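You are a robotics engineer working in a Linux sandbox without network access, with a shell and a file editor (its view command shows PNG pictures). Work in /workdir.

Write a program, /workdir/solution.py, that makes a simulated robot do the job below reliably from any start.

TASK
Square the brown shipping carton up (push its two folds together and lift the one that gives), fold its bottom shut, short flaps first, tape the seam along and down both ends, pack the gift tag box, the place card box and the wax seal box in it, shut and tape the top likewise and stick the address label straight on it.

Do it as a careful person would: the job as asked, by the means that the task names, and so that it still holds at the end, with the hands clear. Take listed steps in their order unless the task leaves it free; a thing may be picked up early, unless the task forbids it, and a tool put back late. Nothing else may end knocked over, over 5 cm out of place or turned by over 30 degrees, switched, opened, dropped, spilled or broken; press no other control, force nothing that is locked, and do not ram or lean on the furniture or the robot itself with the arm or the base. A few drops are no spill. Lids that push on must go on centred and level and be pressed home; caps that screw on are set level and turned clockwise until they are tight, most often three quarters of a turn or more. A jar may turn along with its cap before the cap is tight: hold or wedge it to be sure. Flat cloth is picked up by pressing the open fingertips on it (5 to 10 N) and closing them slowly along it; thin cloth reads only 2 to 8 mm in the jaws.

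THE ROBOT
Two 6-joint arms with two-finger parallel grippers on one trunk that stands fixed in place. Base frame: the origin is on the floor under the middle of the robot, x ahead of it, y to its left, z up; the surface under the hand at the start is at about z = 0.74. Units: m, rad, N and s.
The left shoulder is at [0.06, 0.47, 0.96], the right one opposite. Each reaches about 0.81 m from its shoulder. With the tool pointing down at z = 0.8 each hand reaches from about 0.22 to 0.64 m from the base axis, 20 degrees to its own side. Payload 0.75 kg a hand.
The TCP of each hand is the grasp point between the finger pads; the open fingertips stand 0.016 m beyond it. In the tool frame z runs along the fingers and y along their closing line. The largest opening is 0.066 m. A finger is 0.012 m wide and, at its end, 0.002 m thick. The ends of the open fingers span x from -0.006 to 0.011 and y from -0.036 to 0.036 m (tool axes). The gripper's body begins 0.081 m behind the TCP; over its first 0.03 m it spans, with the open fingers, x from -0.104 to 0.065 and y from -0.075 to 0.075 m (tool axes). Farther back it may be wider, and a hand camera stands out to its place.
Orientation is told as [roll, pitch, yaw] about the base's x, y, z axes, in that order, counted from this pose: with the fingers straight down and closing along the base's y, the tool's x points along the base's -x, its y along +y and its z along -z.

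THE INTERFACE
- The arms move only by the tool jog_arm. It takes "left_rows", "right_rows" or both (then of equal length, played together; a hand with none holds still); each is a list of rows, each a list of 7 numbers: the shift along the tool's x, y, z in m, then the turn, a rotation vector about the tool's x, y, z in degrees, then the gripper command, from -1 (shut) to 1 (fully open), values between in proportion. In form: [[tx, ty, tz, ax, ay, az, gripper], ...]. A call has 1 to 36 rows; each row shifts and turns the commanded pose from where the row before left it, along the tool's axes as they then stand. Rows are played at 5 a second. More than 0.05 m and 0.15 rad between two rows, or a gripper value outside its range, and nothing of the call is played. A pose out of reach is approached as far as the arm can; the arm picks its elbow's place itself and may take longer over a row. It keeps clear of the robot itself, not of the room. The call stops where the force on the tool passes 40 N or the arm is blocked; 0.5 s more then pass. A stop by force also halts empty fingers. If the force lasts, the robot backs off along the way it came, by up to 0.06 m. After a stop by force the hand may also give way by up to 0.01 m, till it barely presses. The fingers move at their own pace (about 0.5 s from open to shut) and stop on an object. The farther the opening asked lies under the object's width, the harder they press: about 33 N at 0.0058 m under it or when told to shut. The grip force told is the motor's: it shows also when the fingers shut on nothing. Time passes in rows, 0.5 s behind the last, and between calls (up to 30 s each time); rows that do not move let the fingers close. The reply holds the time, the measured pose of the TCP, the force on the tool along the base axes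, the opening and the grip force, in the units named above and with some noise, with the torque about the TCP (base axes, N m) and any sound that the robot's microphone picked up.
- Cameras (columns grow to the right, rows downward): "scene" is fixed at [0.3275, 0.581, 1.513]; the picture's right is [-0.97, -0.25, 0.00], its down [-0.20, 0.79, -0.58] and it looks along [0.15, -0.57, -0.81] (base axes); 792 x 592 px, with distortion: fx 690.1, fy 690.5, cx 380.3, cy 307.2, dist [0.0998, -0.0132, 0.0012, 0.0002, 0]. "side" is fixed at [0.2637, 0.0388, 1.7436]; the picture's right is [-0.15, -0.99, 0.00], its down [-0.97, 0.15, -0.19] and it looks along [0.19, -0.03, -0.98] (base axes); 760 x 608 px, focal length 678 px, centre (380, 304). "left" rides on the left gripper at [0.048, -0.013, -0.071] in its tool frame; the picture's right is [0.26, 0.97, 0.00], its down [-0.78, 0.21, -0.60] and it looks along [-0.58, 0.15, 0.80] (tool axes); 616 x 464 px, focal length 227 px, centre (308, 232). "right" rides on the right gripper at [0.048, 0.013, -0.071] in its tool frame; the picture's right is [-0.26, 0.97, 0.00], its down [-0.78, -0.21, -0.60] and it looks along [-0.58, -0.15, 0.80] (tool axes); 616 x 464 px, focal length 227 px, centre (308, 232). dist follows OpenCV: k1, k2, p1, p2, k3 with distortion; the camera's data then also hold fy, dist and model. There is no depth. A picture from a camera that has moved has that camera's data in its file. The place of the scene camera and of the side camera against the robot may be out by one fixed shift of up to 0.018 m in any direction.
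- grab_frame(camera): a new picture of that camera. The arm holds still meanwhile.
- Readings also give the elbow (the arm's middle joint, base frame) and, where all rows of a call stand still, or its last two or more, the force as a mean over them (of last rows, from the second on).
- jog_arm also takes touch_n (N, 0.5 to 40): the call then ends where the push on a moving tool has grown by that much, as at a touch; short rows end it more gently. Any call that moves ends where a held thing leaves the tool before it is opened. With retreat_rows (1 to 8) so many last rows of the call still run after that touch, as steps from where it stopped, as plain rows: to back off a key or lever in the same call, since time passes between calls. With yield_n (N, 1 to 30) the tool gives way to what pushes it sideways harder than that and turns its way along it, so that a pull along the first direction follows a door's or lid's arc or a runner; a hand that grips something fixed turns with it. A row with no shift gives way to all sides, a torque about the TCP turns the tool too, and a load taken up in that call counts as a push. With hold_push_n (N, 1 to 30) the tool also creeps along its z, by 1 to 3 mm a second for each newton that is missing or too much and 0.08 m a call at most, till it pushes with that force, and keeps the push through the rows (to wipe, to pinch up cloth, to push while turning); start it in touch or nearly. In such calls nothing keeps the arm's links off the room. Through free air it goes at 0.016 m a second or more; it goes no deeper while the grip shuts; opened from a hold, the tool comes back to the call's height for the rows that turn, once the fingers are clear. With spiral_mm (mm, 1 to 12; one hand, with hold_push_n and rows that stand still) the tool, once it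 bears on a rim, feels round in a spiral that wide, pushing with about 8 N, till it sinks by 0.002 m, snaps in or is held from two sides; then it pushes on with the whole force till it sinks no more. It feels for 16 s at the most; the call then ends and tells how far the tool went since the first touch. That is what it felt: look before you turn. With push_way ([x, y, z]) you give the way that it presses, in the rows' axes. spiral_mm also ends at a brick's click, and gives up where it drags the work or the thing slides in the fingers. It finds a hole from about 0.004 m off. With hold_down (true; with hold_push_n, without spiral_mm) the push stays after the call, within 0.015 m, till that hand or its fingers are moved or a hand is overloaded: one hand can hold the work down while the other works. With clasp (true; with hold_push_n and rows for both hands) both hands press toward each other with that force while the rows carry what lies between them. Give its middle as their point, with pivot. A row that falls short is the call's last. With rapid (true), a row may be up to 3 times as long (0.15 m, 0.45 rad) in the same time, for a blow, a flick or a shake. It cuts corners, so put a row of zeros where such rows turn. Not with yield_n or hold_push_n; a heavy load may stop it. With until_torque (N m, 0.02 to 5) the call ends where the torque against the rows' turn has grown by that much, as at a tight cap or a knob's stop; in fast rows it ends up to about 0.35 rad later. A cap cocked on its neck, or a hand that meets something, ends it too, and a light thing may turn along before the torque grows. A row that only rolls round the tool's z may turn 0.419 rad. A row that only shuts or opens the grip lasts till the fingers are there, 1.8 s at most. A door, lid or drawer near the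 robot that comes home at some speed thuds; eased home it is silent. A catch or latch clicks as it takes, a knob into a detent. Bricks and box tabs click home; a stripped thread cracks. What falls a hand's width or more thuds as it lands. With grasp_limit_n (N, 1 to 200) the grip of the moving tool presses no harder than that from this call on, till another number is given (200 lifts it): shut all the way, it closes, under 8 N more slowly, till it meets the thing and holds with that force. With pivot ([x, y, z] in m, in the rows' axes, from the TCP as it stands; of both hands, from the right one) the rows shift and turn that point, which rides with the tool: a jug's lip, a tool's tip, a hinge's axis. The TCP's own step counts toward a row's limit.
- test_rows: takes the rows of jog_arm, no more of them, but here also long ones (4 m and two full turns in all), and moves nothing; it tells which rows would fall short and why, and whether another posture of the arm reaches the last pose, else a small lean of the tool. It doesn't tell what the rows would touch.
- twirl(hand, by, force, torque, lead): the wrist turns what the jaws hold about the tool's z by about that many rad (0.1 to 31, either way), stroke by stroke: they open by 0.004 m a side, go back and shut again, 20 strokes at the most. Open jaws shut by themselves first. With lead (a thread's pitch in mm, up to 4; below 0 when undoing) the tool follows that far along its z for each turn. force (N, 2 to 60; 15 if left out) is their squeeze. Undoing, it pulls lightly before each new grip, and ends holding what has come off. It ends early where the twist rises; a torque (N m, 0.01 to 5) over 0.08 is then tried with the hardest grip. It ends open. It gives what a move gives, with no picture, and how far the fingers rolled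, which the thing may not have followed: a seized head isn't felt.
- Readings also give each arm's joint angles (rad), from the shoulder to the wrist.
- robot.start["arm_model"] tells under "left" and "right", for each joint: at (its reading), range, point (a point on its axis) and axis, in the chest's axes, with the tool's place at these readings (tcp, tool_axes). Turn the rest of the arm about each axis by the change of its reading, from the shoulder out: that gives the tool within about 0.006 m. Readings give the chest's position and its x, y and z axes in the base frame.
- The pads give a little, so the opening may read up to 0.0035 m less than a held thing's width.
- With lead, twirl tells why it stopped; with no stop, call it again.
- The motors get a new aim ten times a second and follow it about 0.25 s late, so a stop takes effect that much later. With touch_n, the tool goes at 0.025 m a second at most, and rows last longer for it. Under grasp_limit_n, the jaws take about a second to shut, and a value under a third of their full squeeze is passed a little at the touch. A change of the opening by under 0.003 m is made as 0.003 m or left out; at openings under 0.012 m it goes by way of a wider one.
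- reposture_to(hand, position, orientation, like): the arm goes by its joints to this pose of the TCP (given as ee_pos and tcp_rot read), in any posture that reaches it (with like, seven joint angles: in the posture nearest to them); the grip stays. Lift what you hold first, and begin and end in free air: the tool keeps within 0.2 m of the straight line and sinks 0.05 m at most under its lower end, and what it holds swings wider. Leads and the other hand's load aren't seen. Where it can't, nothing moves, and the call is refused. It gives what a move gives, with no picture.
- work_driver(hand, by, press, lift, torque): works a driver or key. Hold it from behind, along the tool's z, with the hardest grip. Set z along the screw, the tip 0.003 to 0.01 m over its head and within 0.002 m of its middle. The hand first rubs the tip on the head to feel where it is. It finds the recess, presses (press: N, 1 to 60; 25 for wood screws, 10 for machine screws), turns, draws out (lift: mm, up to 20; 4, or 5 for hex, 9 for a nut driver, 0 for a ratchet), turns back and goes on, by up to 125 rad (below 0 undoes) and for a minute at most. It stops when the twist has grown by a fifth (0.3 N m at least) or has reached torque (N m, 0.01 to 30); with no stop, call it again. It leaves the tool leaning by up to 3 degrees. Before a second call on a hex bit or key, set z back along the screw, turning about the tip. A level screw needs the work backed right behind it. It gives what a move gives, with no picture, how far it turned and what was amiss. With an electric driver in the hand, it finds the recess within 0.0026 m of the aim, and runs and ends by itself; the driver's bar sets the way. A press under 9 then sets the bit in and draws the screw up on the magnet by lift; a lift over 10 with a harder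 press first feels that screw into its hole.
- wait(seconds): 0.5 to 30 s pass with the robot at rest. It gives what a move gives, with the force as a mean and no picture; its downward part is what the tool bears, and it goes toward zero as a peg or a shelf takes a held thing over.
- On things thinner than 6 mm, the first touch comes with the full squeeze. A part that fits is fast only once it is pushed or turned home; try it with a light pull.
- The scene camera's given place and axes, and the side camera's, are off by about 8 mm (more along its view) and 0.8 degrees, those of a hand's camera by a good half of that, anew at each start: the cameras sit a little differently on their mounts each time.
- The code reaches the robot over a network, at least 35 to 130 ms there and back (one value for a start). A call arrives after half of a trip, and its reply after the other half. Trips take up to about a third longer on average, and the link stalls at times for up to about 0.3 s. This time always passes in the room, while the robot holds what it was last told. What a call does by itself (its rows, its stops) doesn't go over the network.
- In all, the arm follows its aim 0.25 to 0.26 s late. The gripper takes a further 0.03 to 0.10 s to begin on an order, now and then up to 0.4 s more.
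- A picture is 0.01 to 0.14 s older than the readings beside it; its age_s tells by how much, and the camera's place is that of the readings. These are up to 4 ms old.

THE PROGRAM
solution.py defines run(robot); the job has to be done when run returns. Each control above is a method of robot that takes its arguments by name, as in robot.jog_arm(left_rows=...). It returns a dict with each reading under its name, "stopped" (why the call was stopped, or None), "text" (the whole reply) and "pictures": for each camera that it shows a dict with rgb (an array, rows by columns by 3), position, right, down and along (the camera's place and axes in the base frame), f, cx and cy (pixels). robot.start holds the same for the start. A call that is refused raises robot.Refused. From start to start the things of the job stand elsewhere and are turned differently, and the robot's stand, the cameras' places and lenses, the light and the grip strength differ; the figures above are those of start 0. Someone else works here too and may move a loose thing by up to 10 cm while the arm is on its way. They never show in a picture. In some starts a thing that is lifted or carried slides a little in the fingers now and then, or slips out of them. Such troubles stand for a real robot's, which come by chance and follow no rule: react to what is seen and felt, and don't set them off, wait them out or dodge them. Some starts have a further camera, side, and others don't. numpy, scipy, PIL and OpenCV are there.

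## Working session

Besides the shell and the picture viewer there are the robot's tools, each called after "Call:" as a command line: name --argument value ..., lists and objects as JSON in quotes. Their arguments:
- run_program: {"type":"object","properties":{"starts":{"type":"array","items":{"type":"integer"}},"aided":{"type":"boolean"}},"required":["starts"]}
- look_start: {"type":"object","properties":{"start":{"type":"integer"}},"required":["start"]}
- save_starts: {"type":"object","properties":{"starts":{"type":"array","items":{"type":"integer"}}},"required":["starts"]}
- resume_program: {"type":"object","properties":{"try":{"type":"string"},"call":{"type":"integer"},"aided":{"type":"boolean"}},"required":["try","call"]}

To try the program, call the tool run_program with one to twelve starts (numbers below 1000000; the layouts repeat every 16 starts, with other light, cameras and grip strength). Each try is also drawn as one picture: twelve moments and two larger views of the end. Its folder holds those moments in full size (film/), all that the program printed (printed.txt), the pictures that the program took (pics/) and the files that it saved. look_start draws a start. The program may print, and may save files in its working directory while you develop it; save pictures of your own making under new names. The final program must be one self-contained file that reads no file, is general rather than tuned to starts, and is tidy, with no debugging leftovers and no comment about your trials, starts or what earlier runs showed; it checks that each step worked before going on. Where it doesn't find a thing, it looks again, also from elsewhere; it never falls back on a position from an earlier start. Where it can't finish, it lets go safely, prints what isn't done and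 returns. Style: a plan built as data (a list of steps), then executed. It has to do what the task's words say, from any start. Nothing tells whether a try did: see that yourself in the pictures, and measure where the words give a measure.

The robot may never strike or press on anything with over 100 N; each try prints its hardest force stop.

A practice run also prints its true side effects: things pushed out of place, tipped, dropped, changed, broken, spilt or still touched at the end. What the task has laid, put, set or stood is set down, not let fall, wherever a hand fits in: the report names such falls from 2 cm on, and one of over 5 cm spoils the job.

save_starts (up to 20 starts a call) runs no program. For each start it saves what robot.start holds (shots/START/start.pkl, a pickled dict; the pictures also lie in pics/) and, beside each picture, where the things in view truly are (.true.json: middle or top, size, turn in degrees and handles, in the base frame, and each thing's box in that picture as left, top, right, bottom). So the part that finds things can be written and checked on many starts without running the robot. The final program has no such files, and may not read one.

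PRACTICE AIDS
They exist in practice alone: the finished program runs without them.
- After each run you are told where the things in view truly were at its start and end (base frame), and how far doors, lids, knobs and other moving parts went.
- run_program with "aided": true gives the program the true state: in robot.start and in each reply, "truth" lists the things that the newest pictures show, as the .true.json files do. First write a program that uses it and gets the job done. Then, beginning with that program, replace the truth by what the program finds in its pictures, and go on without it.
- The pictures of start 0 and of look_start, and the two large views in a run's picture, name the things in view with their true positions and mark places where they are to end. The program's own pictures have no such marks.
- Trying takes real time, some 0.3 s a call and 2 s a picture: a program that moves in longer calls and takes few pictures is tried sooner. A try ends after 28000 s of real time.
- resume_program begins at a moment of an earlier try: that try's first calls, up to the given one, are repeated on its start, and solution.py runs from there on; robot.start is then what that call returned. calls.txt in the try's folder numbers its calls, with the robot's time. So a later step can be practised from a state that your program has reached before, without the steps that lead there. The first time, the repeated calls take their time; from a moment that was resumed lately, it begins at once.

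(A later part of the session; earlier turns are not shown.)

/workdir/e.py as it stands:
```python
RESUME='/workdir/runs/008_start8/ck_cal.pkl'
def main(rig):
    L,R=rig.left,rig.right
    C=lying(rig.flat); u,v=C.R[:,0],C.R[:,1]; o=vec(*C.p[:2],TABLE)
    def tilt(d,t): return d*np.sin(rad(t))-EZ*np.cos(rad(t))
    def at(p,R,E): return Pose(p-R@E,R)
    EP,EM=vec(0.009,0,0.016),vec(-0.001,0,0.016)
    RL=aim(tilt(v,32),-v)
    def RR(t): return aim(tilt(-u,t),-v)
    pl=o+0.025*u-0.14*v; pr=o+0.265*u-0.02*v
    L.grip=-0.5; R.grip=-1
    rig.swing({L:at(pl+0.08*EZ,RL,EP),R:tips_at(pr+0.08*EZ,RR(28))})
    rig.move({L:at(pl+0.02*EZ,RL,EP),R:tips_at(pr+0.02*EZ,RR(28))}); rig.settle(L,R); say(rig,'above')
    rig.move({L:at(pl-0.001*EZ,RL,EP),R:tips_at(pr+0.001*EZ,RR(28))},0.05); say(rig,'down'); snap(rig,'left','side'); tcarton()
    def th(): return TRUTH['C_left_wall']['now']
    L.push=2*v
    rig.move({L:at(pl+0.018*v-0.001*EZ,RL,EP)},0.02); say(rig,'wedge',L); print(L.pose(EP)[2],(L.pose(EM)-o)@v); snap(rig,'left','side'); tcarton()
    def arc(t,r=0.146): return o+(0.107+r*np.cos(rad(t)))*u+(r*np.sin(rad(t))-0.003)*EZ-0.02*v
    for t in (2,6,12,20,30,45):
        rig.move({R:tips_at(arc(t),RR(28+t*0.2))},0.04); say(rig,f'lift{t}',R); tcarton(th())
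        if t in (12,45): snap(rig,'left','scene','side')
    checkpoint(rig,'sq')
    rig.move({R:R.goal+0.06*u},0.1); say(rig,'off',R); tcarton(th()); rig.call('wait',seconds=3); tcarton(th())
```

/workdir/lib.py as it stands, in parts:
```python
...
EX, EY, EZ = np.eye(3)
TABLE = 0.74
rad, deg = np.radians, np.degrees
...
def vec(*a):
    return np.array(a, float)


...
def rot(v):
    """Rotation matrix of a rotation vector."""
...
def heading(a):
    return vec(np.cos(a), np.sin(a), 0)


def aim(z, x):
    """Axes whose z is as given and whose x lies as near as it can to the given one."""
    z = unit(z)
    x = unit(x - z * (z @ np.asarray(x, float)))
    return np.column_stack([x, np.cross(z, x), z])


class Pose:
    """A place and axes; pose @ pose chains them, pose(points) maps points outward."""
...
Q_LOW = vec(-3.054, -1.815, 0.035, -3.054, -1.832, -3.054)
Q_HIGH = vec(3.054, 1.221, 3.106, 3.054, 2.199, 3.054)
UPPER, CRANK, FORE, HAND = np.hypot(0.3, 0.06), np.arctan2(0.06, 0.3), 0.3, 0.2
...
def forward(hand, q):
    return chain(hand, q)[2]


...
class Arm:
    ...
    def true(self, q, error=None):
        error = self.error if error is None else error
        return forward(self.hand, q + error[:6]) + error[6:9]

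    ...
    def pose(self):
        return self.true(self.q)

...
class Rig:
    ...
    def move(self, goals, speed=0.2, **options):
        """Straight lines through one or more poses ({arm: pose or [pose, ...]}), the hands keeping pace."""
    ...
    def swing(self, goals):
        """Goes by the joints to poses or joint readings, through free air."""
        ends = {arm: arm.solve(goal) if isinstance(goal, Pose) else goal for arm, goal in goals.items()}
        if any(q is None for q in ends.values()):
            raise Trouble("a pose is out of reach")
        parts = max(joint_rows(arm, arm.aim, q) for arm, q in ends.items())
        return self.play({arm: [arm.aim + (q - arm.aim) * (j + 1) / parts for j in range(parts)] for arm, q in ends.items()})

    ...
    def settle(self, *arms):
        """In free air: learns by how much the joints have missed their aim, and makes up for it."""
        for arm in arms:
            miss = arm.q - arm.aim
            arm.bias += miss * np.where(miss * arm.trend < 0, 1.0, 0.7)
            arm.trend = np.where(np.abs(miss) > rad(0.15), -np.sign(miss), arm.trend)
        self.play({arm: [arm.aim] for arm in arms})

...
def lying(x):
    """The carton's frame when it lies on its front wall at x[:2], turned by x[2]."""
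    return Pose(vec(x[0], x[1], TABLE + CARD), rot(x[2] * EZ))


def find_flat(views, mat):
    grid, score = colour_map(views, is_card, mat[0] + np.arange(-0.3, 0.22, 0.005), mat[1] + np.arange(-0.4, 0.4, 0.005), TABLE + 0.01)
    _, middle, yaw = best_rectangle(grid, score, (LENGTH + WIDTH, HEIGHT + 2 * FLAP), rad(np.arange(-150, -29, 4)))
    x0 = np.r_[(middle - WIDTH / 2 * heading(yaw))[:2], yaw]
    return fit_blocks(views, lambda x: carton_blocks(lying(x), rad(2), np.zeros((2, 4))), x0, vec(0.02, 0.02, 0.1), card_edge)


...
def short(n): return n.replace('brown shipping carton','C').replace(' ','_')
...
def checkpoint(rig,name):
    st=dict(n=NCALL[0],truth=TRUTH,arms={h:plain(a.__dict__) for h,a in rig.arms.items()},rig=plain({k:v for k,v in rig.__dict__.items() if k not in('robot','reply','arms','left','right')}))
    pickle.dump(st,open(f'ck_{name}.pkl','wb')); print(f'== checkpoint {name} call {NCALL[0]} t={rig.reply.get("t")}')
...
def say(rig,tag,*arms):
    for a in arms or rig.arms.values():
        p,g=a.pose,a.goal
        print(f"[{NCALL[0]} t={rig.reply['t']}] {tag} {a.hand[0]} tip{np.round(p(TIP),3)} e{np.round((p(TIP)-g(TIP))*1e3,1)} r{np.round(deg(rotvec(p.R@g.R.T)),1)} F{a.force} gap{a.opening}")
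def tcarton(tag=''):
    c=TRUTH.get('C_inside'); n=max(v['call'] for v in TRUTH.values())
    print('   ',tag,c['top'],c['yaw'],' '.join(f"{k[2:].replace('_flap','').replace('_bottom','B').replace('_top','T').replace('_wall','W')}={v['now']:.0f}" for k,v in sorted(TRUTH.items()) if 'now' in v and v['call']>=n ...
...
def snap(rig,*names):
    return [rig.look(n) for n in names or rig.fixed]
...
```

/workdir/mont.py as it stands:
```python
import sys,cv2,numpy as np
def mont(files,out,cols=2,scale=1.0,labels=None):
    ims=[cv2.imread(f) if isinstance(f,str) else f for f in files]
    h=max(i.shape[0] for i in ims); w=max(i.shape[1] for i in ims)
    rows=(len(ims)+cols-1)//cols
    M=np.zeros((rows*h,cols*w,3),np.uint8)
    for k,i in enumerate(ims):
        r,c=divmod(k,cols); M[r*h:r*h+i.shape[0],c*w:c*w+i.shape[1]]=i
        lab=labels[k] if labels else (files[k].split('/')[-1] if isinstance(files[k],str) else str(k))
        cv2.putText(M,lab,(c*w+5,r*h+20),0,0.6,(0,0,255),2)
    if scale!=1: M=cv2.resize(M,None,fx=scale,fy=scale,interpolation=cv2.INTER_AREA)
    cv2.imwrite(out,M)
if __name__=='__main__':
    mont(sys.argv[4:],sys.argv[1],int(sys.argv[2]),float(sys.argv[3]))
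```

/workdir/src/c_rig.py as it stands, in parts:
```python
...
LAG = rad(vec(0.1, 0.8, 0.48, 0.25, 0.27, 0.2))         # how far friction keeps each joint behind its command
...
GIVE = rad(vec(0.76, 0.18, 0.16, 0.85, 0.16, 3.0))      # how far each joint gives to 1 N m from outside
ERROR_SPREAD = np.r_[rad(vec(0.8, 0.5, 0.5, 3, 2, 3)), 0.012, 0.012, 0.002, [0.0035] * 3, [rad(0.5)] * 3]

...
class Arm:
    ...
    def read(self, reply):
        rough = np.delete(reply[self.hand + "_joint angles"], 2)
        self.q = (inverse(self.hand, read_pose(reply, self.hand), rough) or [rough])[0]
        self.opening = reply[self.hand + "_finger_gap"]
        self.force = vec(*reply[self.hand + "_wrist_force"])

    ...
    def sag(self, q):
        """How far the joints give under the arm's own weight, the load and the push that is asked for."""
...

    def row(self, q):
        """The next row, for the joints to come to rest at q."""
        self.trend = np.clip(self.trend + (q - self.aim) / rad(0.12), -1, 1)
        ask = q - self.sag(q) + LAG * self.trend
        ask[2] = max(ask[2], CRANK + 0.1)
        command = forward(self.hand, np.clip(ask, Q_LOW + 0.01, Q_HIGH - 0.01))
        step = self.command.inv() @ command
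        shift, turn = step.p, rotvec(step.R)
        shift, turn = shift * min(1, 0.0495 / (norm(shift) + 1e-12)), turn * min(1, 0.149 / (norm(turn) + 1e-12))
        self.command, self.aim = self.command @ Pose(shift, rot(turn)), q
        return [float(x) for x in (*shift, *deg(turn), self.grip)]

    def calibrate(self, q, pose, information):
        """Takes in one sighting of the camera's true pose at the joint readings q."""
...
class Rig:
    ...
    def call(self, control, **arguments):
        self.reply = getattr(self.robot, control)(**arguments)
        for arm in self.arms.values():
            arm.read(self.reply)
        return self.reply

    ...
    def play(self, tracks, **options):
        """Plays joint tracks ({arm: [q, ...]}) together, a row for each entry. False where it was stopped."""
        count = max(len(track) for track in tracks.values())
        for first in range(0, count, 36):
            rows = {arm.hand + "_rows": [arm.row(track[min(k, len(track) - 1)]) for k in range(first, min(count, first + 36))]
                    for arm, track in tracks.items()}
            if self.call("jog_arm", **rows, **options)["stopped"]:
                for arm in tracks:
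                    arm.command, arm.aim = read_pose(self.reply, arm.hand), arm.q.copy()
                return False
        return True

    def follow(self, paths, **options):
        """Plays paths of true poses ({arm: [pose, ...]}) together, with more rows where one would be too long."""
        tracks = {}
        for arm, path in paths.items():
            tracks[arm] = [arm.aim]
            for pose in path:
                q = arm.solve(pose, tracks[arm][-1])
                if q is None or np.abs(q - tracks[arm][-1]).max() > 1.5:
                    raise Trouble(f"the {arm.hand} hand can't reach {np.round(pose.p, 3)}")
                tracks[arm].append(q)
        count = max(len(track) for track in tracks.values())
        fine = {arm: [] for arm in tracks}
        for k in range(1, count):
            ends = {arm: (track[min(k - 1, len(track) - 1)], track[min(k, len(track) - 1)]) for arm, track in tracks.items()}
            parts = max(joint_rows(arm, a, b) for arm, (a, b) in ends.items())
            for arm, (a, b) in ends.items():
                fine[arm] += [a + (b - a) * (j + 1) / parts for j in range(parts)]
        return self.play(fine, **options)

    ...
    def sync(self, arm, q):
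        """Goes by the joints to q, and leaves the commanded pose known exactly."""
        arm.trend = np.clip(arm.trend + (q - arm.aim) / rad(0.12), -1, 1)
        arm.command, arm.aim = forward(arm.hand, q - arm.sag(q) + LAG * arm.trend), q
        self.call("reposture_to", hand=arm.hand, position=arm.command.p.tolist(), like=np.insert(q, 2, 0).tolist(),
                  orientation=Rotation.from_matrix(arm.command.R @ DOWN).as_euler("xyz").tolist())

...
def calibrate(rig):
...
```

Call:
resume_program --try "008_start8" --call 28 --aided true

```text
start 8: the program ran to its end; ended at 37 s after 3 calls; force stops 0; side effects: none; picture: runs/015_start8/film.png
truly, at the start (base frame, m): gift tag box middle [0.448, -0.432, 0.764], turned -111.0 degrees; brown shipping carton inside top [0.383, -0.049, 0.818], turned -82.0 degrees; place card box middle [0.387, -0.563, 0.763], turned -111.0 degrees; wax seal box middle [0.343, -0.469, 0.766], turned -111.0 degrees; address label middle [0.301, 0.236, 0.815], turned -111.0 degrees; brown shipping carton left bottom flap middle [0.339, -0.024, 0.748], turned to 0.0 degrees (shut 90.0, open 0.0); brown shipping carton left wall middle [0.418, -0.013, 0.748], turned to 2.0 degrees (shut 90.0, open 0.0); brown shipping carton front bottom flap middle [0.339, -0.055, 0.742], turned to 0.0 degrees (shut 90.0, open 0.0); brown shipping carton back bottom flap middle [0.36, -0.203, 0.751], turned to 0.0 degrees (shut 90.0, open 0.0); brown shipping carton left top flap middle [0.497, -0.002, 0.748], turned to 0.0 degrees (shut 90.0, open 0.0); brown shipping carton back wall middle [0.443, -0.192, 0.751], turned to 178.0 degrees (shut 90.0, open 0.0); brown shipping carton front top flap middle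 [0.505, -0.032, 0.742], turned to 0.0 degrees (shut 90.0, open 0.0); label feeder middle [0.343, 0.22, 0.777], turned -111.0 degrees; order board middle [0.393, -0.491, 0.744], turned -111.0 degrees; brown shipping carton back top flap middle [0.526, -0.18, 0.751], turned to 0.0 degrees (shut 90.0, open 0.0); red tape gun middle [0.516, 0.278, 0.769], turned -88.0 degrees
truly, at the end (base frame, m): brown shipping carton middle [0.422, -0.043, 0.742], turned -82.0 degrees; gift tag box middle [0.448, -0.432, 0.764], turned -111.0 degrees; brown shipping carton inside top [0.383, -0.049, 0.818], turned -82.0 degrees; place card box middle [0.387, -0.563, 0.763], turned -111.0 degrees; wax seal box middle [0.343, -0.469, 0.766], turned -111.0 degrees; address label middle [0.301, 0.236, 0.815], turned -111.0 degrees; brown shipping carton front bottom flap middle [0.339, -0.055, 0.742], turned to 0.0 degrees (shut 90.0, open 0.0); brown shipping carton left bottom flap middle [0.339, -0.024, 0.748], turned to 0.0 degrees (shut 90.0, open 0.0); brown shipping carton right wall middle [0.447, -0.222, 0.744], turned to 2.0 degrees (shut 90.0, open 0.0); brown shipping carton right bottom flap middle [0.368, -0.232, 0.744], turned to -0.0 degrees (shut 90.0, open 0.0); brown shipping carton back wall middle [0.443, -0.192, 0.751], turned to 178.0 degrees (shut 90.0, open 0.0); brown shipping carton back bottom flap middle [0.36, -0.203, 0.751], turned to 0.0 degrees (shut 90.0, open 0.0); brown shipping carton left wall middle [0.418, -0.013, 0.748], turned to 2.0 degrees (shut 90.0, open 0.0); brown shipping carton back top flap middle [0.526, -0.18, 0.751], turned to 0.0 degrees (shut 90.0, open 0.0); order board middle [0.393, -0.491, 0.744], turned -111.0 degrees;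 brown shipping carton front top flap middle [0.505, -0.032, 0.742], turned to 0.0 degrees (shut 90.0, open 0.0)
truly, parts that move: brown shipping carton left bottom flap turns from 90 (shut) to 0 (open) degrees: 0 at the start, 0 to 0 on the way, 0 at the end; brown shipping carton left wall turns from 90 (shut) to 0 (open) degrees: 2 at the start, 2 to 2 on the way, 2 at the end; brown shipping carton front bottom flap turns from 90 (shut) to 0 (open) degrees: 0 at the start, 0 to 0 on the way, 0 at the end; brown shipping carton back bottom flap turns from 90 (shut) to 0 (open) degrees: 0 at the start, 0 to 0 on the way, 0 at the end; brown shipping carton left top flap turns from 90 (shut) to 0 (open) degrees: 0 at the start, 0 to 0 on the way, 0 at the end; brown shipping carton back wall turns from 90 (shut) to 0 (open) degrees: 178 at the start, 178 to 178 on the way, 178 at the end; brown shipping carton front top flap turns from 90 (shut) to 0 (open) degrees: 0 at the start, 0 to 0 on the way, 0 at the end; brown shipping carton back top flap turns from 90 (shut) to 0 (open) degrees: 0 at the start, 0 to 0 on the way, 0 at the end
```

```bash
cd /workdir; ./last
```

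```text
## runs/015_start8
[31 t=37.2] above l tip[ 0.281 -0.084  0.763] e[-0.9 -0.6 -0.1] r[-0.1 -0.  -0.1] F[-3.2 18.   3.4] gap0.0166
[31 t=37.2] above r tip[ 0.431 -0.305  0.76 ] e[1.5 0.3 0.3] r[-0.   0.2 -0.2] F[-6.4  0.1  2.4] gap0.0
Traceback (most recent call last):
  File "solution.py", line 792, in run
    try: main(rig)
         ~~~~^^^^^
  File "solution.py", line 810, in main
    rig.move({L:at(pl-0.001*EZ,RL,EP),R:tips_at(pr+0.001*EZ,RR(28))},0.05); say(rig,'down'); snap(rig,'left','side'); tcarton()
    ~~~~~~~~^^^^^^^^^^^^^^^^^^^^^^^^^^^^^^^^^^^^^^^^^^^^^^^^^^^^^^^^^^^^^^
  File "solution.py", line 477, in move
    return self.follow(paths, **options)
           ~~~~~~~~~~~^^^^^^^^^^^^^^^^^^
  File "solution.py", line 457, in follow
    raise Trouble(f"the {arm.hand} hand can't reach {np.round(pose.p, 3)}")
<run_path>.Trouble: the left hand can't reach [ 0.277 -0.085  0.764]
ls: cannot access 'runs/015_start8/im': No such file or directory
```

```bash
cd /workdir; sed -i 's/RL=aim(tilt(v,32),-v)/RL=rot(rad(-15)*v)@aim(tilt(v,32),-v); print(RL[:,2]@u)/; s/pl=o+0.025\*u-0.14\*v/pl=o+0.01*u-0.14*v/; s/L.grip=-0.5/L.grip=-1/' e.py; ./mk e.py
```

```text
(no output)
```

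Call:
resume_program --try "008_start8" --call 28 --aided true

```text
start 8: the program ran to its end; ended at 53 s after 23 calls; force stops 0; side effects: none; picture: runs/016_start8/film.png
truly, at the start (base frame, m): gift tag box middle [0.448, -0.432, 0.764], turned -111.0 degrees; brown shipping carton inside top [0.383, -0.049, 0.818], turned -82.0 degrees; place card box middle [0.387, -0.563, 0.763], turned -111.0 degrees; wax seal box middle [0.343, -0.469, 0.766], turned -111.0 degrees; address label middle [0.301, 0.236, 0.815], turned -111.0 degrees; brown shipping carton left bottom flap middle [0.339, -0.024, 0.748], turned to 0.0 degrees (shut 90.0, open 0.0); brown shipping carton left wall middle [0.418, -0.013, 0.748], turned to 2.0 degrees (shut 90.0, open 0.0); brown shipping carton front bottom flap middle [0.339, -0.055, 0.742], turned to 0.0 degrees (shut 90.0, open 0.0); brown shipping carton back bottom flap middle [0.36, -0.203, 0.751], turned to 0.0 degrees (shut 90.0, open 0.0); brown shipping carton left top flap middle [0.497, -0.002, 0.748], turned to 0.0 degrees (shut 90.0, open 0.0); brown shipping carton back wall middle [0.443, -0.192, 0.751], turned to 178.0 degrees (shut 90.0, open 0.0); brown shipping carton front top flap middle [0.505, -0.032, 0.742], turned to 0.0 degrees (shut 90.0, open 0.0); label feeder middle [0.343, 0.22, 0.777], turned -111.0 degrees; order board middle [0.393, -0.491, 0.744], turned -111.0 degrees; brown shipping carton back top flap middle [0.526, -0.18, 0.751], turned to 0.0 degrees (shut 90.0, open 0.0); red tape gun middle [0.516, 0.278, 0.769], turned -88.0 degrees
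truly, at the end (base frame, m): brown shipping carton middle [0.422, -0.043, 0.742], turned -82.0 degrees; gift tag box middle [0.448, -0.432, 0.764], turned -111.0 degrees; brown shipping carton inside top [0.383, -0.049, 0.818], turned -82.0 degrees; place card box middle [0.387, -0.563, 0.763], turned -111.0 degrees; wax seal box middle [0.343, -0.469, 0.766], turned -111.0 degrees; address label middle [0.301, 0.236, 0.815], turned -111.0 degrees; brown shipping carton front bottom flap middle [0.339, -0.055, 0.742], turned to 0.0 degrees (shut 90.0, open 0.0); brown shipping carton left bottom flap middle [0.339, -0.024, 0.748], turned to 0.0 degrees (shut 90.0, open 0.0); brown shipping carton left wall middle [0.418, -0.013, 0.748], turned to 2.0 degrees (shut 90.0, open 0.0); brown shipping carton back bottom flap middle [0.36, -0.203, 0.751], turned to 0.0 degrees (shut 90.0, open 0.0); brown shipping carton right wall middle [0.447, -0.222, 0.744], turned to 2.0 degrees (shut 90.0, open 0.0); brown shipping carton right bottom flap middle [0.368, -0.232, 0.744], turned to -0.0 degrees (shut 90.0, open 0.0); brown shipping carton back wall middle [0.443, -0.192, 0.751], turned to 178.0 degrees (shut 90.0, open 0.0); brown shipping carton back top flap middle [0.526, -0.18, 0.751], turned to 0.0 degrees (shut 90.0, open 0.0); brown shipping carton left top flap middle [0.497, -0.002, 0.748], turned to 0.0 degrees (shut 90.0, open 0.0); brown shipping carton front top flap middle [0.505, -0.032, 0.742], turned to 0.0 degrees (shut 90.0, open 0.0)
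truly, parts that move: brown shipping carton left bottom flap turns from 90 (shut) to 0 (open) degrees: 0 at the start, 0 to 0 on the way, 0 at the end; brown shipping carton left wall turns from 90 (shut) to 0 (open) degrees: 2 at the start, 2 to 2 on the way, 2 at the end; brown shipping carton front bottom flap turns from 90 (shut) to 0 (open) degrees: 0 at the start, 0 to 0 on the way, 0 at the end; brown shipping carton back bottom flap turns from 90 (shut) to 0 (open) degrees: 0 at the start, 0 to 0 on the way, 0 at the end; brown shipping carton left top flap turns from 90 (shut) to 0 (open) degrees: 0 at the start, 0 to 0 on the way, 0 at the end; brown shipping carton back wall turns from 90 (shut) to 0 (open) degrees: 178 at the start, 178 to 178 on the way, 178 at the end; brown shipping carton front top flap turns from 90 (shut) to 0 (open) degrees: 0 at the start, 0 to 0 on the way, 0 at the end; brown shipping carton back top flap turns from 90 (shut) to 0 (open) degrees: 0 at the start, 0 to 0 on the way, 0 at the end
```

```bash
cd /workdir; ./last
```

```text
## runs/016_start8
0.2194909984482169
[30]   >> ["left hand out of reach, approached as far as the arm can: row 2 (row 2: the arm would meet the robot's body; short by 0.02 m and 0.0 rad)"]
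[31]   >> ["left hand out of reach, approached as far as the arm can: row 1 (row 1: the arm would meet the robot's body; short by 0.023 m and 0.0 rad)"]
[31 t=37.2] above l tip[ 0.279 -0.07   0.784] e[-0.7 -1.7 21.2] r[-0.3 -0.1 -0.2] F[-0.3  0.6  2.7] gap0.0
[31 t=37.2] above r tip[ 0.432 -0.305  0.76 ] e[ 2.2  0.7 -0.3] r[ 0.1 -0.4 -0.4] F[-4.8 -1.1  2.7] gap0.0
[32]   >> ["left hand out of reach, approached as far as the arm can: row 1 (row 1: the arm would meet the robot's body; short by 0.005 m and 0.0 rad)"]
[32 t=38.2] down l tip[ 0.279 -0.07   0.783] e[-0.7 -1.5 41.9] r[-0.3 -0.1 -0.2] F[0.3 0.7 3.4] gap0.0
[32 t=38.2] down r tip[ 0.433 -0.305  0.755] e[ 3.6  0.9 14.1] r[ 0.1 -0.5 -0.3] F[-6.1 -1.1  2.9] gap0.0
     [0.383, -0.049, 0.818] -82.0 backB=0 backT=0 backW=178 frontB=0 frontT=0 leftB=0 leftT=0 leftW=2 rightB=-0
[35 t=40.0] wedge l tip[ 0.307 -0.06   0.781] e[ 8.7  6.  39.5] r[ 0.7 -0.2  0.6] F[-2.7 10.3  3.8] gap0.0
0.7784416631615444 -0.10410923385470351
     [0.383, -0.049, 0.818] -82.0 backB=0 backT=0 backW=178 frontB=0 frontT=0 leftB=0 leftT=0 leftW=2 rightB=-0
[38 t=41.2] lift2 r tip[ 0.431 -0.293  0.755] e[ 3.4  0.3 13.4] r[-0.3 -0.4 -0.2] F[-5.2 -0.8  1.4] gap0.0
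    2.0 [0.383, -0.049, 0.818] -82.0 backB=0 backT=0 backW=178 frontB=0 frontT=0 leftB=0 leftT=0 leftW=2 rightB=-0
[39 t=42.1] lift6 r tip[ 0.432 -0.291  0.767] e[ 3.9  1.6 14.4] r[-0.1 -0.4 -0.2] F[ 6.6  1.4 -5.7] gap0.0
    2.0 [0.383, -0.049, 0.818] -82.0 backB=0 backT=0 backW=178 frontB=0 frontT=0 leftB=0 leftT=0 leftW=2 rightB=-0
[40 t=43.2] lift12 r tip[ 0.429 -0.291  0.781] e[ 1.8 -0.  13.7] r[-0.2  0.  -0.4] F[ 6.5  1.4 -6.5] gap0.0
    2.0 [0.383, -0.049, 0.818] -82.0 backB=0 backT=0 backW=178 frontB=0 frontT=0 leftB=0 leftT=0 leftW=2 rightB=-0
[44 t=44.7] lift20 r tip[ 0.428 -0.286  0.799] e[ 1.2 -1.2 12.6] r[ 0.   0.2 -0.3] F[ 4.4  0.5 -6.1] gap0.0
    2.0 [0.383, -0.049, 0.818] -82.0 backB=0 backT=0 backW=178 frontB=0 frontT=0 leftB=0 leftT=0 leftW=2 rightB=-0
[45 t=46.1] lift30 r tip[ 0.429 -0.275  0.824] e[ 3.8 -0.3 14.1] r[ 0.1 -0.2 -0.4] F[ 1.   0.2 -5.2] gap0.0
    2.0 [0.383, -0.049, 0.818] -82.0 backB=0 backT=0 backW=178 frontB=0 frontT=0 leftB=0 leftT=0 leftW=2 rightB=-0
[46 t=47.6] lift45 r tip[ 0.426 -0.252  0.855] e[ 4.2 -0.9 14.3] r[-0.1 -0.5 -0.1] F[ 0.9  0.4 -5.5] gap0.0
    2.0 [0.383, -0.049, 0.818] -82.0 backB=0 backT=0 backW=178 frontB=0 frontT=0 leftB=0 leftT=0 leftW=2 rightB=-0
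== checkpoint sq call 49 t=47.6
[50 t=49.1] off r tip[ 0.433 -0.312  0.854] e[ 2.7 -1.5 13.6] r[-0.2 -0.5 -0.3] F[-4.8  0.  -1.1] gap0.0
    2.0 [0.383, -0.049, 0.818] -82.0 backB=0 backT=0 backW=178 frontB=0 frontT=0 leftB=0 leftT=0 leftW=2 rightB=-0
    2.0 [0.383, -0.049, 0.818] -82.0 backB=0 backT=0 backW=178 frontB=0 frontT=0 leftB=0 leftT=0 leftW=2 rightB=-0
033_left.png 034_side.png 036_left.png 037_side.png 041_left.png 042_scene.png 043_side.png 047_left.png 048_scene.png 049_side.png 
```

```bash
cd /workdir
cat > t.py <<'EOF'
from lib import *
import json,glob
for s in range(16):
    T={}
    for f in glob.glob(f'shots/{s}/pics/*.true.json'):
        d=json.load(open(f)); d=d if isinstance(d,list) else d.get('things',d)
        for t in d: T[short(t['name'])]=t
    st=pickle.load(open(f'shots/{s}/start.pkl','rb'))
    c=T['C_inside']; u=heading(rad(c['yaw'])); v=np.cross(EZ,u); o=vec(*c['top'])+0.0395*v
    g=T['red_tape_gun']; f=T['label_feeder']; b=T['order_board']
    print(s,'C',o[:2].round(2),c['yaw'],'gun',np.round(g['centre'][:2],2),g['yaw'],'feed',np.round(f['centre'][:2],2),f['yaw'],'board',np.round(b['centre'][:2],2),'cam',np.round(st['pictures']['scene']['position'],2))
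L=pickle.load(open('runs/016_start8/log.pkl','rb'))
for e in L[3:4]: print(e['rep']['text'][:200],e['rep']['text'][-600:],[k for k in e['rep']])
EOF
python3 t.py
```

```text
Traceback (most recent call last):
  File "/workdir/t.py", line 10, in <module>
    g=T['red_tape_gun']; f=T['label_feeder']; b=T['order_board']
      ~^^^^^^^^^^^^^^^^
KeyError: 'red_tape_gun'
```

```bash
cd /workdir; sed -i "s/g=T\['red_tape_gun'\]/g=([v for k,v in T.items() if 'gun' in k] or [dict(centre=[0,0],yaw=0)])[0]/" t.py; sed -i "s/'gun',np/g.get('name'),np/" t.py; python3 t.py
```

```text
0 C [0.44 0.09] -69.0 None [0 0] 0 feed [0.42 0.37] -90.0 board [ 0.52 -0.31] cam [0.33 0.58 1.51]
1 C [0.54 0.19] -104.0 None [0 0] 0 feed [0.49 0.48] -76.0 board [ 0.58 -0.29] cam [0.33 0.76 1.41]
2 C [0.5  0.14] -82.0 None [0 0] 0 feed [0.48 0.34] -79.0 board [ 0.47 -0.3 ] cam [0.09 0.94 1.5 ]Traceback (most recent call last):
  File "/workdir/t.py", line 10, in <module>
    g=([v for k,v in T.items() if 'gun' in k] or [dict(centre=[0,0],yaw=0)])[0]; f=T['label_feeder']; b=T['order_board']
                                                                                                        ~^^^^^^^^^^^^^^^
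KeyError: 'order_board'
```

```bash
cd /workdir; cat > t.py <<'EOF'
from lib import *
import json,glob
for s in range(16):
    T={}
    for f in glob.glob(f'shots/{s}/pics/*.true.json'):
        d=json.load(open(f)); d=d if isinstance(d,list) else d.get('things',d)
        for t in d: T[short(t['name'])]=t
    st=pickle.load(open(f'shots/{s}/start.pkl','rb'))
    c=T['C_inside']; u=heading(rad(c['yaw'])); v=np.cross(EZ,u); o=vec(*c['top'])+0.0395*v
    def w(k):
        x=[v for n,v in T.items() if k in n]
        return (np.round(x[0]['centre'][:2],2),x[0]['yaw']) if x else None
    print(s,'C',o[:2].round(2),c['yaw'],'gun',w('gun'),'feed',w('feeder'),'board',w('board'),'cam',np.round(st['pictures']['scene']['position'],2))
L=pickle.load(open('runs/016_start8/log.pkl','rb'))
for e in L[3:4]: print(e['rep']['text'][-400:],[k for k in e['rep'] if not k.startswith(('left','right'))])
EOF
python3 t.py | sed 's/array//g'; grep -c . runs/016_start8/calls.txt; sed -n 3,5p runs/016_start8/calls.txt | cut -c1-600
```

```text
0 C [0.44 0.09] -69.0 gun None feed (([0.42, 0.37]), -90.0) board (([ 0.52, -0.31]), 73.0) cam [0.33 0.58 1.51]
1 C [0.54 0.19] -104.0 gun None feed (([0.49, 0.48]), -76.0) board (([ 0.58, -0.29]), 154.0) cam [0.33 0.76 1.41]
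2 C [0.5  0.14] -82.0 gun None feed (([0.48, 0.34]), -79.0) board (([ 0.47, -0.3 ]), -111.0) cam [0.09 0.94 1.5 ]
3 C [0.44 0.04] -81.0 gun None feed (([0.37, 0.33]), -80.0) board None cam [ 0.11 -0.79  1.63]
4 C [0.41 0.15] -94.0 gun None feed None board None cam [ 0.78 -0.34  1.6 ]
5 C [0.41 0.09] -103.0 gun None feed (([0.34, 0.35]), -73.0) board (([ 0.46, -0.33]), -17.0) cam [0.34 0.7  1.33]
6 C [0.44 0.01] -95.0 gun None feed (([0.35, 0.26]), -118.0) board None cam [ 0.74 -0.69  1.55]
7 C [0.46 0.08] -97.0 gun None feed (([0.37, 0.35]), -81.0) board None cam [-0.17  0.79  1.55]
8 C [ 0.42 -0.04] -82.0 gun (([0.52, 0.28]), -88.0) feed (([0.34, 0.22]), -111.0) board (([ 0.39, -0.49]), -111.0) cam [ 0.95 -0.25  1.63]
9 C [0.39 0.01] -60.0 gun None feed (([0.37, 0.24]), -100.0) board (([ 0.42, -0.4 ]), -104.0) cam [-0.3  -1.68  2.13]
10 C [0.46 0.08] -95.0 gun None feed (([0.37, 0.29]), -94.0) board (([ 0.46, -0.36]), 53.0) cam [-0.02 -0.69  1.81]
11 C [0.49 0.05] -99.0 gun None feed (([0.47, 0.28]), -60.0) board None cam [ 0.4  -0.64  1.47]
12 C [0.42 0.12] -83.0 gun None feed (([0.34, 0.38]), -108.0) board None cam [ 0.28 -0.64  1.56]
13 C [0.47 0.01] -88.0 gun None feed None board (([ 0.45, -0.41]), 62.0) cam [0.36 0.63 1.39]
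14 C [0.47 0.05] -95.0 gun None feed (([0.4 , 0.26]), -107.0) board (([ 0.48, -0.38]), -23.0) cam [0.18 0.58 1.86]
15 C [0.48 0.03] -87.0 gun (([0.58, 0.33]), -90.0) feed (([0.43, 0.26]), -103.0) board None cam [0.34 0.42 1.56]
.15, 0.14, 0.05]
right_finger_gap: 0.0
right_grip_force: 21.8
right_joint angles: [0.129, 0.576, 0.0, 1.881, 0.785, 0.796, -0.518]
right_elbow: [0.2721, -0.4429, 1.1791]
left joints allow a turn about the tool's z of: [0.0, -0.349]
right joints allow a turn about the tool's z of: [3.491, -2.443]
chest position: [-0.0, -0.0001, 0.9602]
chest axes: [[1.0, 0.0, 0.0], [0.0, 1.0, 0.0], [0.0, 0.0, 1.0]] ['stopped', 'text', 't', 'chest position', 'chest axes', 'truth']
51
3 3.8 s grab_frame
4 3.9 s grab_frame
5 6.2 s reposture_to
```

```bash
cd /workdir; python3 - <<'EOF'
s=open('src/c_rig.py').read()
old=s[s.index('            if self.call("jog_arm", **rows, **options)["stopped"]:'):s.index("    def follow(")]
new='''            reply = self.call("jog_arm", **rows, **options)
            if reply["stopped"] or "out of reach" in reply["text"]:
                for arm in tracks:
                    arm.aim = arm.q.copy()
                    arm.command = forward(arm.hand, arm.q if reply["stopped"] else arm.ask(arm.q))
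                return False
        return True

'''
s=s.replace(old,new)
s=s.replace('''    def row(self, q):
        """The next row, for the joints to come to rest at q."""
        self.trend = np.clip(self.trend + (q - self.aim) / rad(0.12), -1, 1)
        ask = q - self.sag(q) + LAG * self.trend
        ask[2] = max(ask[2], CRANK + 0.1)
        command = forward(self.hand, np.clip(ask, Q_LOW + 0.01, Q_HIGH - 0.01))
''','''    def ask(self, q):
        """What to command for the joints to come to rest at q."""
        self.trend = np.clip(self.trend + (q - self.aim) / rad(0.12), -1, 1)
        return np.clip(q - self.sag(q) + LAG * self.trend, np.maximum(Q_LOW + 0.01, STRETCHED), Q_HIGH - 0.01)

    def row(self, q):
        command = forward(self.hand, self.ask(q))
''')
s=s.replace('''        arm.trend = np.clip(arm.trend + (q - arm.aim) / rad(0.12), -1, 1)
        arm.command, arm.aim = forward(arm.hand, q - arm.sag(q) + LAG * arm.trend), q
''','''        arm.command, arm.aim = forward(arm.hand, arm.ask(q)), q
''')
s=s.replace("ERROR_SPREAD =","STRETCHED = vec(-9, -9, CRANK + 0.1, -9, -9, -9)\nERROR_SPREAD =",1)
open('src/c_rig.py','w').write(s)
s=open('e.py').read()
s=s.replace("RESUME='/workdir/runs/008_start8/ck_cal.pkl'\n","").replace("    L,R=rig.left,rig.right\n","""    L,R=rig.left,rig.right
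    calibrate(rig); views=snap(rig); rig.flat,sd,sup=find_flat(views,rig.mat); print(rig.mat,rig.flat,sup,TRUTH['C_inside']); checkpoint(rig,'cal')
""")
open('e.py','w').write(s)
EOF
./mk e.py
```

```text
(no output)
```

Call:
run_program --starts '[15]' --aided true

```text
start 15: the program ran to its end; ended at 54 s after 51 calls; force stops 0; side effects: order left bottom is still touched; order front bottom is still touched; picture: runs/017_start15/film.png
truly, at the start (base frame, m): brown shipping carton middle [0.482, 0.034, 0.742], turned -87.0 degrees; gift tag box middle [0.605, -0.354, 0.764], turned -165.0 degrees; brown shipping carton inside top [0.443, 0.032, 0.818], turned -87.0 degrees; place card box middle [0.462, -0.381, 0.763], turned -165.0 degrees; wax seal box middle [0.513, -0.29, 0.766], turned -165.0 degrees; address label middle [0.383, 0.266, 0.815], turned -103.0 degrees; brown shipping carton left bottom flap middle [0.401, 0.06, 0.748], turned to 0.0 degrees (shut 90.0, open 0.0); brown shipping carton front bottom flap middle [0.399, 0.029, 0.742], turned to 0.0 degrees (shut 90.0, open 0.0); brown shipping carton left wall middle [0.481, 0.064, 0.748], turned to 2.0 degrees (shut 90.0, open 0.0); label feeder middle [0.427, 0.256, 0.777], turned -103.0 degrees; brown shipping carton back bottom flap middle [0.406, -0.12, 0.751], turned to 0.0 degrees (shut 90.0, open 0.0); brown shipping carton left top flap middle [0.561, 0.068, 0.748], turned to 0.0 degrees (shut 90.0, open 0.0); brown shipping carton front top flap middle [0.566, 0.038, 0.742], turned to 0.0 degrees (shut 90.0, open 0.0); brown shipping carton back wall middle [0.49, -0.116, 0.751], turned to 178.0 degrees (shut 90.0, open 0.0); brown shipping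 carton back top flap middle [0.574, -0.112, 0.751], turned to 0.0 degrees (shut 90.0, open 0.0); red tape gun middle [0.58, 0.33, 0.769], turned -90.0 degrees
truly, at the end (base frame, m): brown shipping carton middle [0.494, 0.038, 0.742], turned -89.0 degrees; gift tag box middle [0.605, -0.354, 0.764], turned -165.0 degrees; brown shipping carton inside top [0.454, 0.038, 0.818], turned -89.0 degrees; place card box middle [0.462, -0.381, 0.763], turned -165.0 degrees; wax seal box middle [0.513, -0.29, 0.766], turned -166.0 degrees; address label middle [0.383, 0.266, 0.815], turned -103.0 degrees; brown shipping carton front bottom flap middle [0.41, 0.037, 0.742], turned to -0.0 degrees (shut 90.0, open 0.0); brown shipping carton left bottom flap middle [0.413, 0.067, 0.748], turned to -0.0 degrees (shut 90.0, open 0.0); brown shipping carton left wall middle [0.493, 0.069, 0.748], turned to 2.0 degrees (shut 90.0, open 0.0); brown shipping carton back bottom flap middle [0.413, -0.113, 0.751], turned to 0.0 degrees (shut 90.0, open 0.0); brown shipping carton right wall middle [0.497, -0.142, 0.744], turned to 2.0 degrees (shut 90.0, open 0.0); order board middle [0.525, -0.344, 0.744], turned -165.0 degrees; brown shipping carton right bottom flap middle [0.417, -0.143, 0.744], turned to -0.0 degrees (shut 90.0, open 0.0); brown shipping carton back wall middle [0.497, -0.111, 0.751], turned to 178.0 degrees (shut 90.0, open 0.0); brown shipping carton back top flap middle [0.581, -0.11, 0.751], turned to 0.0 degrees (shut 90.0, open 0.0); brown shipping carton left top flap middle [0.573, 0.07, 0.748], turned to 0.0 degrees (shut 90.0, open 0.0)
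truly, parts that move: brown shipping carton left bottom flap turns from 90 (shut) to 0 (open) degrees: 0 at the start, 0 to 0 on the way, -0 at the end; brown shipping carton front bottom flap turns from 90 (shut) to 0 (open) degrees: 0 at the start, 0 to 0 on the way, -0 at the end; brown shipping carton left wall turns from 90 (shut) to 0 (open) degrees: 2 at the start, 2 to 2 on the way, 2 at the end; brown shipping carton back bottom flap turns from 90 (shut) to 0 (open) degrees: 0 at the start, 0 to 0 on the way, 0 at the end; brown shipping carton left top flap turns from 90 (shut) to 0 (open) degrees: 0 at the start, 0 to 0 on the way, 0 at the end; brown shipping carton front top flap turns from 90 (shut) to 0 (open) degrees: 0 at the start, 0 to 0 on the way, 0 at the end; brown shipping carton back wall turns from 90 (shut) to 0 (open) degrees: 178 at the start, 178 to 178 on the way, 178 at the end; brown shipping carton back top flap turns from 90 (shut) to 0 (open) degrees: 0 at the start, 0 to 0 on the way, 0 at the end
```

```bash
cd /workdir; ./last
```

```text
## runs/017_start15
[ 0.52 -0.02  0.74] [ 0.4874  0.0339 -1.5204] 0.7845744680851063 {'name': 'brown shipping carton inside', 'top': [0.443, 0.032, 0.818], 'size': [0.198, 0.138], 'yaw': -87.0, 'call': 28}
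== checkpoint cal call 28 t=31.3
0.21949099844821687
[31 t=37.5] above l tip[0.353 0.019 0.762] e[ 0.7  1.  -0.9] r[-0.  -0.   0.6] F[-0.7  0.   1.6] gap0.0
[31 t=37.5] above r tip[ 0.481 -0.231  0.76 ] e[ 0.6  0.9 -0.1] r[ 0.1 -0.1 -0. ] F[1.2 0.8 3.1] gap0.0
[32 t=38.7] down l tip[0.354 0.018 0.744] e[1.8 0.6 2.3] r[ 0.1 -0.2  0.3] F[-4.   7.2  5.2] gap0.0
[32 t=38.7] down r tip[ 0.482 -0.221  0.751] e[ 1.3 11.2 10.2] r[ 0.7 -1.3  1.2] F[-8.2 -0.8 14.7] gap0.0
     [0.443, 0.035, 0.818] -87.0 backB=0 backT=0 backW=178 frontB=0 leftB=0 leftW=2 rightB=-0 rightT=-0 rightW=2
[35 t=40.6] wedge l tip[0.372 0.018 0.744] e[ 1.6 -0.6  2.2] r[-0.4 -0.   0.4] F[-6.   6.7  4.6] gap0.0
0.7412492175585612 -0.11200509210615586
     [0.453, 0.037, 0.819] -90.0 backB=0 backT=0 backW=178 frontB=-0 leftB=-0 leftW=2 rightB=-0 rightT=-0 rightW=2
[38 t=42.0] lift2 r tip[ 0.486 -0.219  0.749] e[5.7 0.5 7.2] r[ 0.4 -1.1  0. ] F[-10.   -4.7  11.7] gap0.0
    2.0 [0.453, 0.037, 0.819] -89.0 backB=0 backT=0 backW=178 frontB=-0 leftB=-0 leftW=2 rightB=-0 rightT=-0 rightW=2
[39 t=43.1] lift6 r tip[ 0.479 -0.219  0.752] e[-1.2  0.4 -0.7] r[ 0.2 -0.   0.1] F[ 7.9  4.8 -7.1] gap0.0
    2.0 [0.453, 0.038, 0.819] -89.0 backB=0 backT=0 backW=178 frontB=-0 leftB=-0 leftW=2 rightB=-0 rightT=-0 rightW=2
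[40 t=44.2] lift12 r tip[ 0.478 -0.216  0.766] e[-1.9  0.4 -1.6] r[-0.1  0.4 -0.1] F[ 7.2  3.9 -6.9] gap0.0
    2.0 [0.454, 0.038, 0.819] -89.0 backB=0 backT=0 backW=178 frontB=-0 leftB=-0 leftW=2 rightB=-0 rightT=-0 rightW=2
[44 t=46.0] lift20 r tip[ 0.479 -0.212  0.785] e[-1.2 -1.2 -1.5] r[-0.3  0.1  0.2] F[ 5.8  2.7 -6.7] gap0.0
    2.0 [0.454, 0.038, 0.819] -89.0 backB=0 backT=0 backW=178 frontB=-0 leftB=-0 leftW=2 rightB=-0 rightT=-0 rightW=2
[45 t=47.4] lift30 r tip[ 0.48 -0.2   0.81] e[ 1.3  0.1 -0.1] r[-0.1 -0.3 -0. ] F[ 2.3  0.5 -5.6] gap0.0
    2.0 [0.454, 0.038, 0.819] -89.0 backB=0 backT=0 backW=178 frontB=-0 leftB=-0 leftW=2 rightB=-0 rightT=-0 rightW=2
[46 t=49.0] lift45 r tip[ 0.478 -0.177  0.84 ] e[ 0.4 -0.2  0.2] r[-0.1  0.  -0.1] F[-0.2  0.2 -6.3] gap0.0
    2.0 [0.454, 0.038, 0.819] -89.0 backB=0 backT=0 backW=178 frontB=-0 leftB=-0 leftW=2 rightB=-0 rightT=-0 rightW=2
== checkpoint sq call 49 t=49.0
[50 t=50.8] off r tip[ 0.481 -0.237  0.84 ] e[-0.1 -0.5 -0.3] r[-0.1 -0.3  0.1] F[ 8.8  2.4 -5.6] gap0.0
    2.0 [0.454, 0.038, 0.819] -89.0 backB=0 backT=0 backW=178 frontB=-0 leftB=-0 leftW=2 rightB=-0 rightT=-0 rightW=2
    2.0 [0.454, 0.038, 0.818] -89.0 backB=0 backT=0 backW=178 frontB=-0 leftB=-0 leftW=2 rightB=-0 rightT=-0 rightW=2
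003_scene.png 004_side.png 006_left.png 008_left.png 010_left.png 012_left.png 014_left.png 017_right.png 019_right.png 021_right.png 023_right.png 025_right.png 027_scene.png 028_side.png 033_left.png 034_side.png 036_left.png 037_side.png 041_left.png 042_scene.png 043_side.png 047_left.png 048_scene.png 049_side.png 
```

```bash
cd /workdir; d=runs/017_start15/im; python3 mont.py v/a.png 2 1 $d/033_left.png $d/036_left.png $d/028_side.png $d/037_side.png
```

```text
(no output)
```

View /workdir/v/a.png

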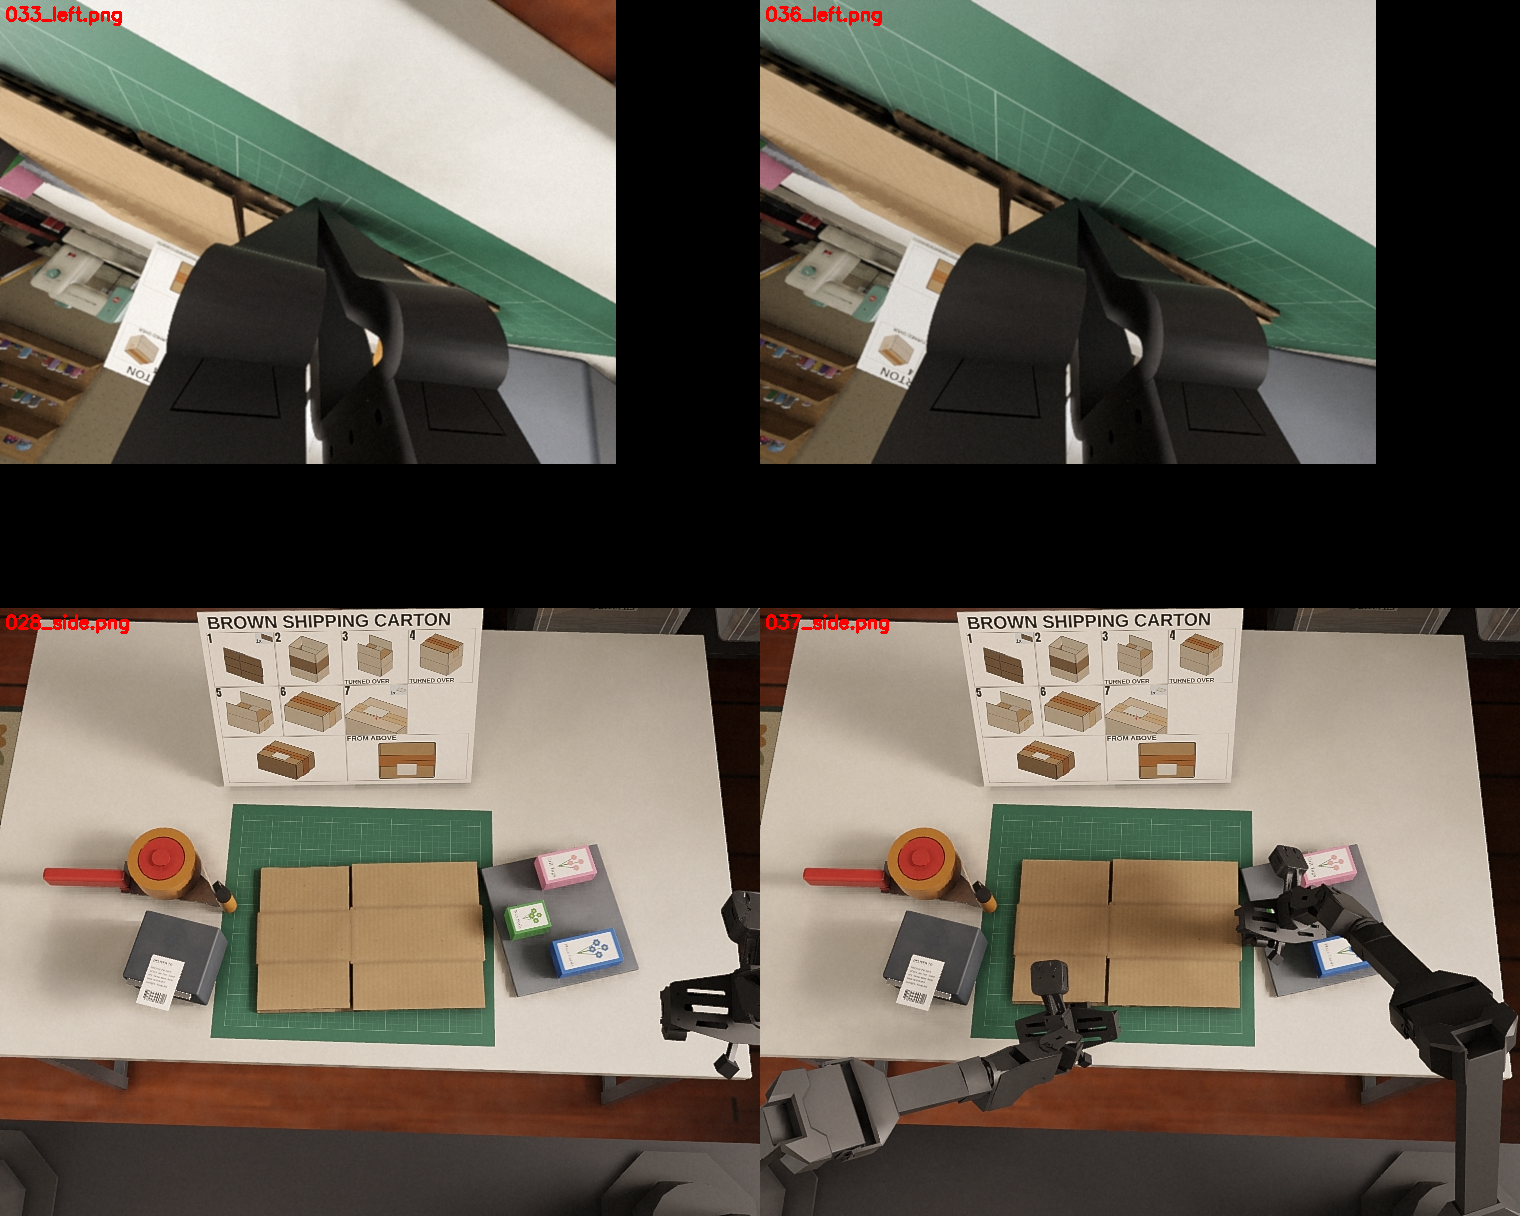

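```bash
cd /workdir
cat > e.py <<'EOF'
RESUME='/workdir/runs/017_start15/ck_cal.pkl'
def main(rig):
    L,R=rig.left,rig.right
    C=lying(rig.flat); u,v=C.R[:,0],C.R[:,1]; o=vec(*C.p[:2],TABLE)
    def tilt(d,t): return d*np.sin(rad(t))-EZ*np.cos(rad(t))
    def at(p,R,E): return Pose(p-R@E,R)
    EP,EM=vec(0.009,0,0.016),vec(-0.001,0,0.016)
    RL=rot(rad(-12)*v)@aim(tilt(v,18),v)
    def RR(t): return aim(tilt(-u,t),u)
    pl=o+0.025*u-0.13*v; pr=o+0.262*u-0.03*v
    L.grip=-1; R.grip=-1
    rig.swing({L:at(pl+0.08*EZ,RL,EP),R:at(pr+0.08*EZ,RR(14),EM)})
    rig.move({L:at(pl+0.02*EZ,RL,EP),R:at(pr+0.02*EZ,RR(14),EM)}); rig.settle(L,R); say(rig,'above')
    rig.move({L:at(pl+0.008*EZ,RL,EP),R:at(pr+0.004*EZ,RR(14),EM)},0.05); say(rig,'down'); snap(rig,'side'); tcarton()
    def th(): return TRUTH['C_left_wall']['now']
    rig.move({L:at(pl+0.016*v+0.008*EZ,RL,EP)},0.02); say(rig,'wedge',L); print(L.pose(EP)[2],(L.pose(EP)-o)@v); tcarton()
    L.push=-8*EZ
    rig.move({L:at(pl+0.016*v+0.005*EZ,RL,EP)},0.02); say(rig,'press',L); print(L.pose(EP)[2],(L.pose(EP)-o)@v); snap(rig,'left','side'); tcarton()
    def arc(t,r=0.148): return o+(0.106+r*np.cos(rad(t)))*u+(r*np.sin(rad(t))-0.002)*EZ-0.03*v
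    R.push=-3*u
    for t in (2,6,12,20,30):
        rig.move({R:at(arc(t),RR(14+t*0.8),EM)},0.04); say(rig,f'lift{t}'); tcarton(th())
        if t in (12,30): snap(rig,'left','scene','side')
    checkpoint(rig,'sq')
    R.push=0*u
    rig.move({R:R.goal+0.03*u},0.1); say(rig,'off',R); tcarton(th()); rig.call('wait',seconds=3); tcarton(th())
EOF
./mk e.py
```

```text
(no output)
```

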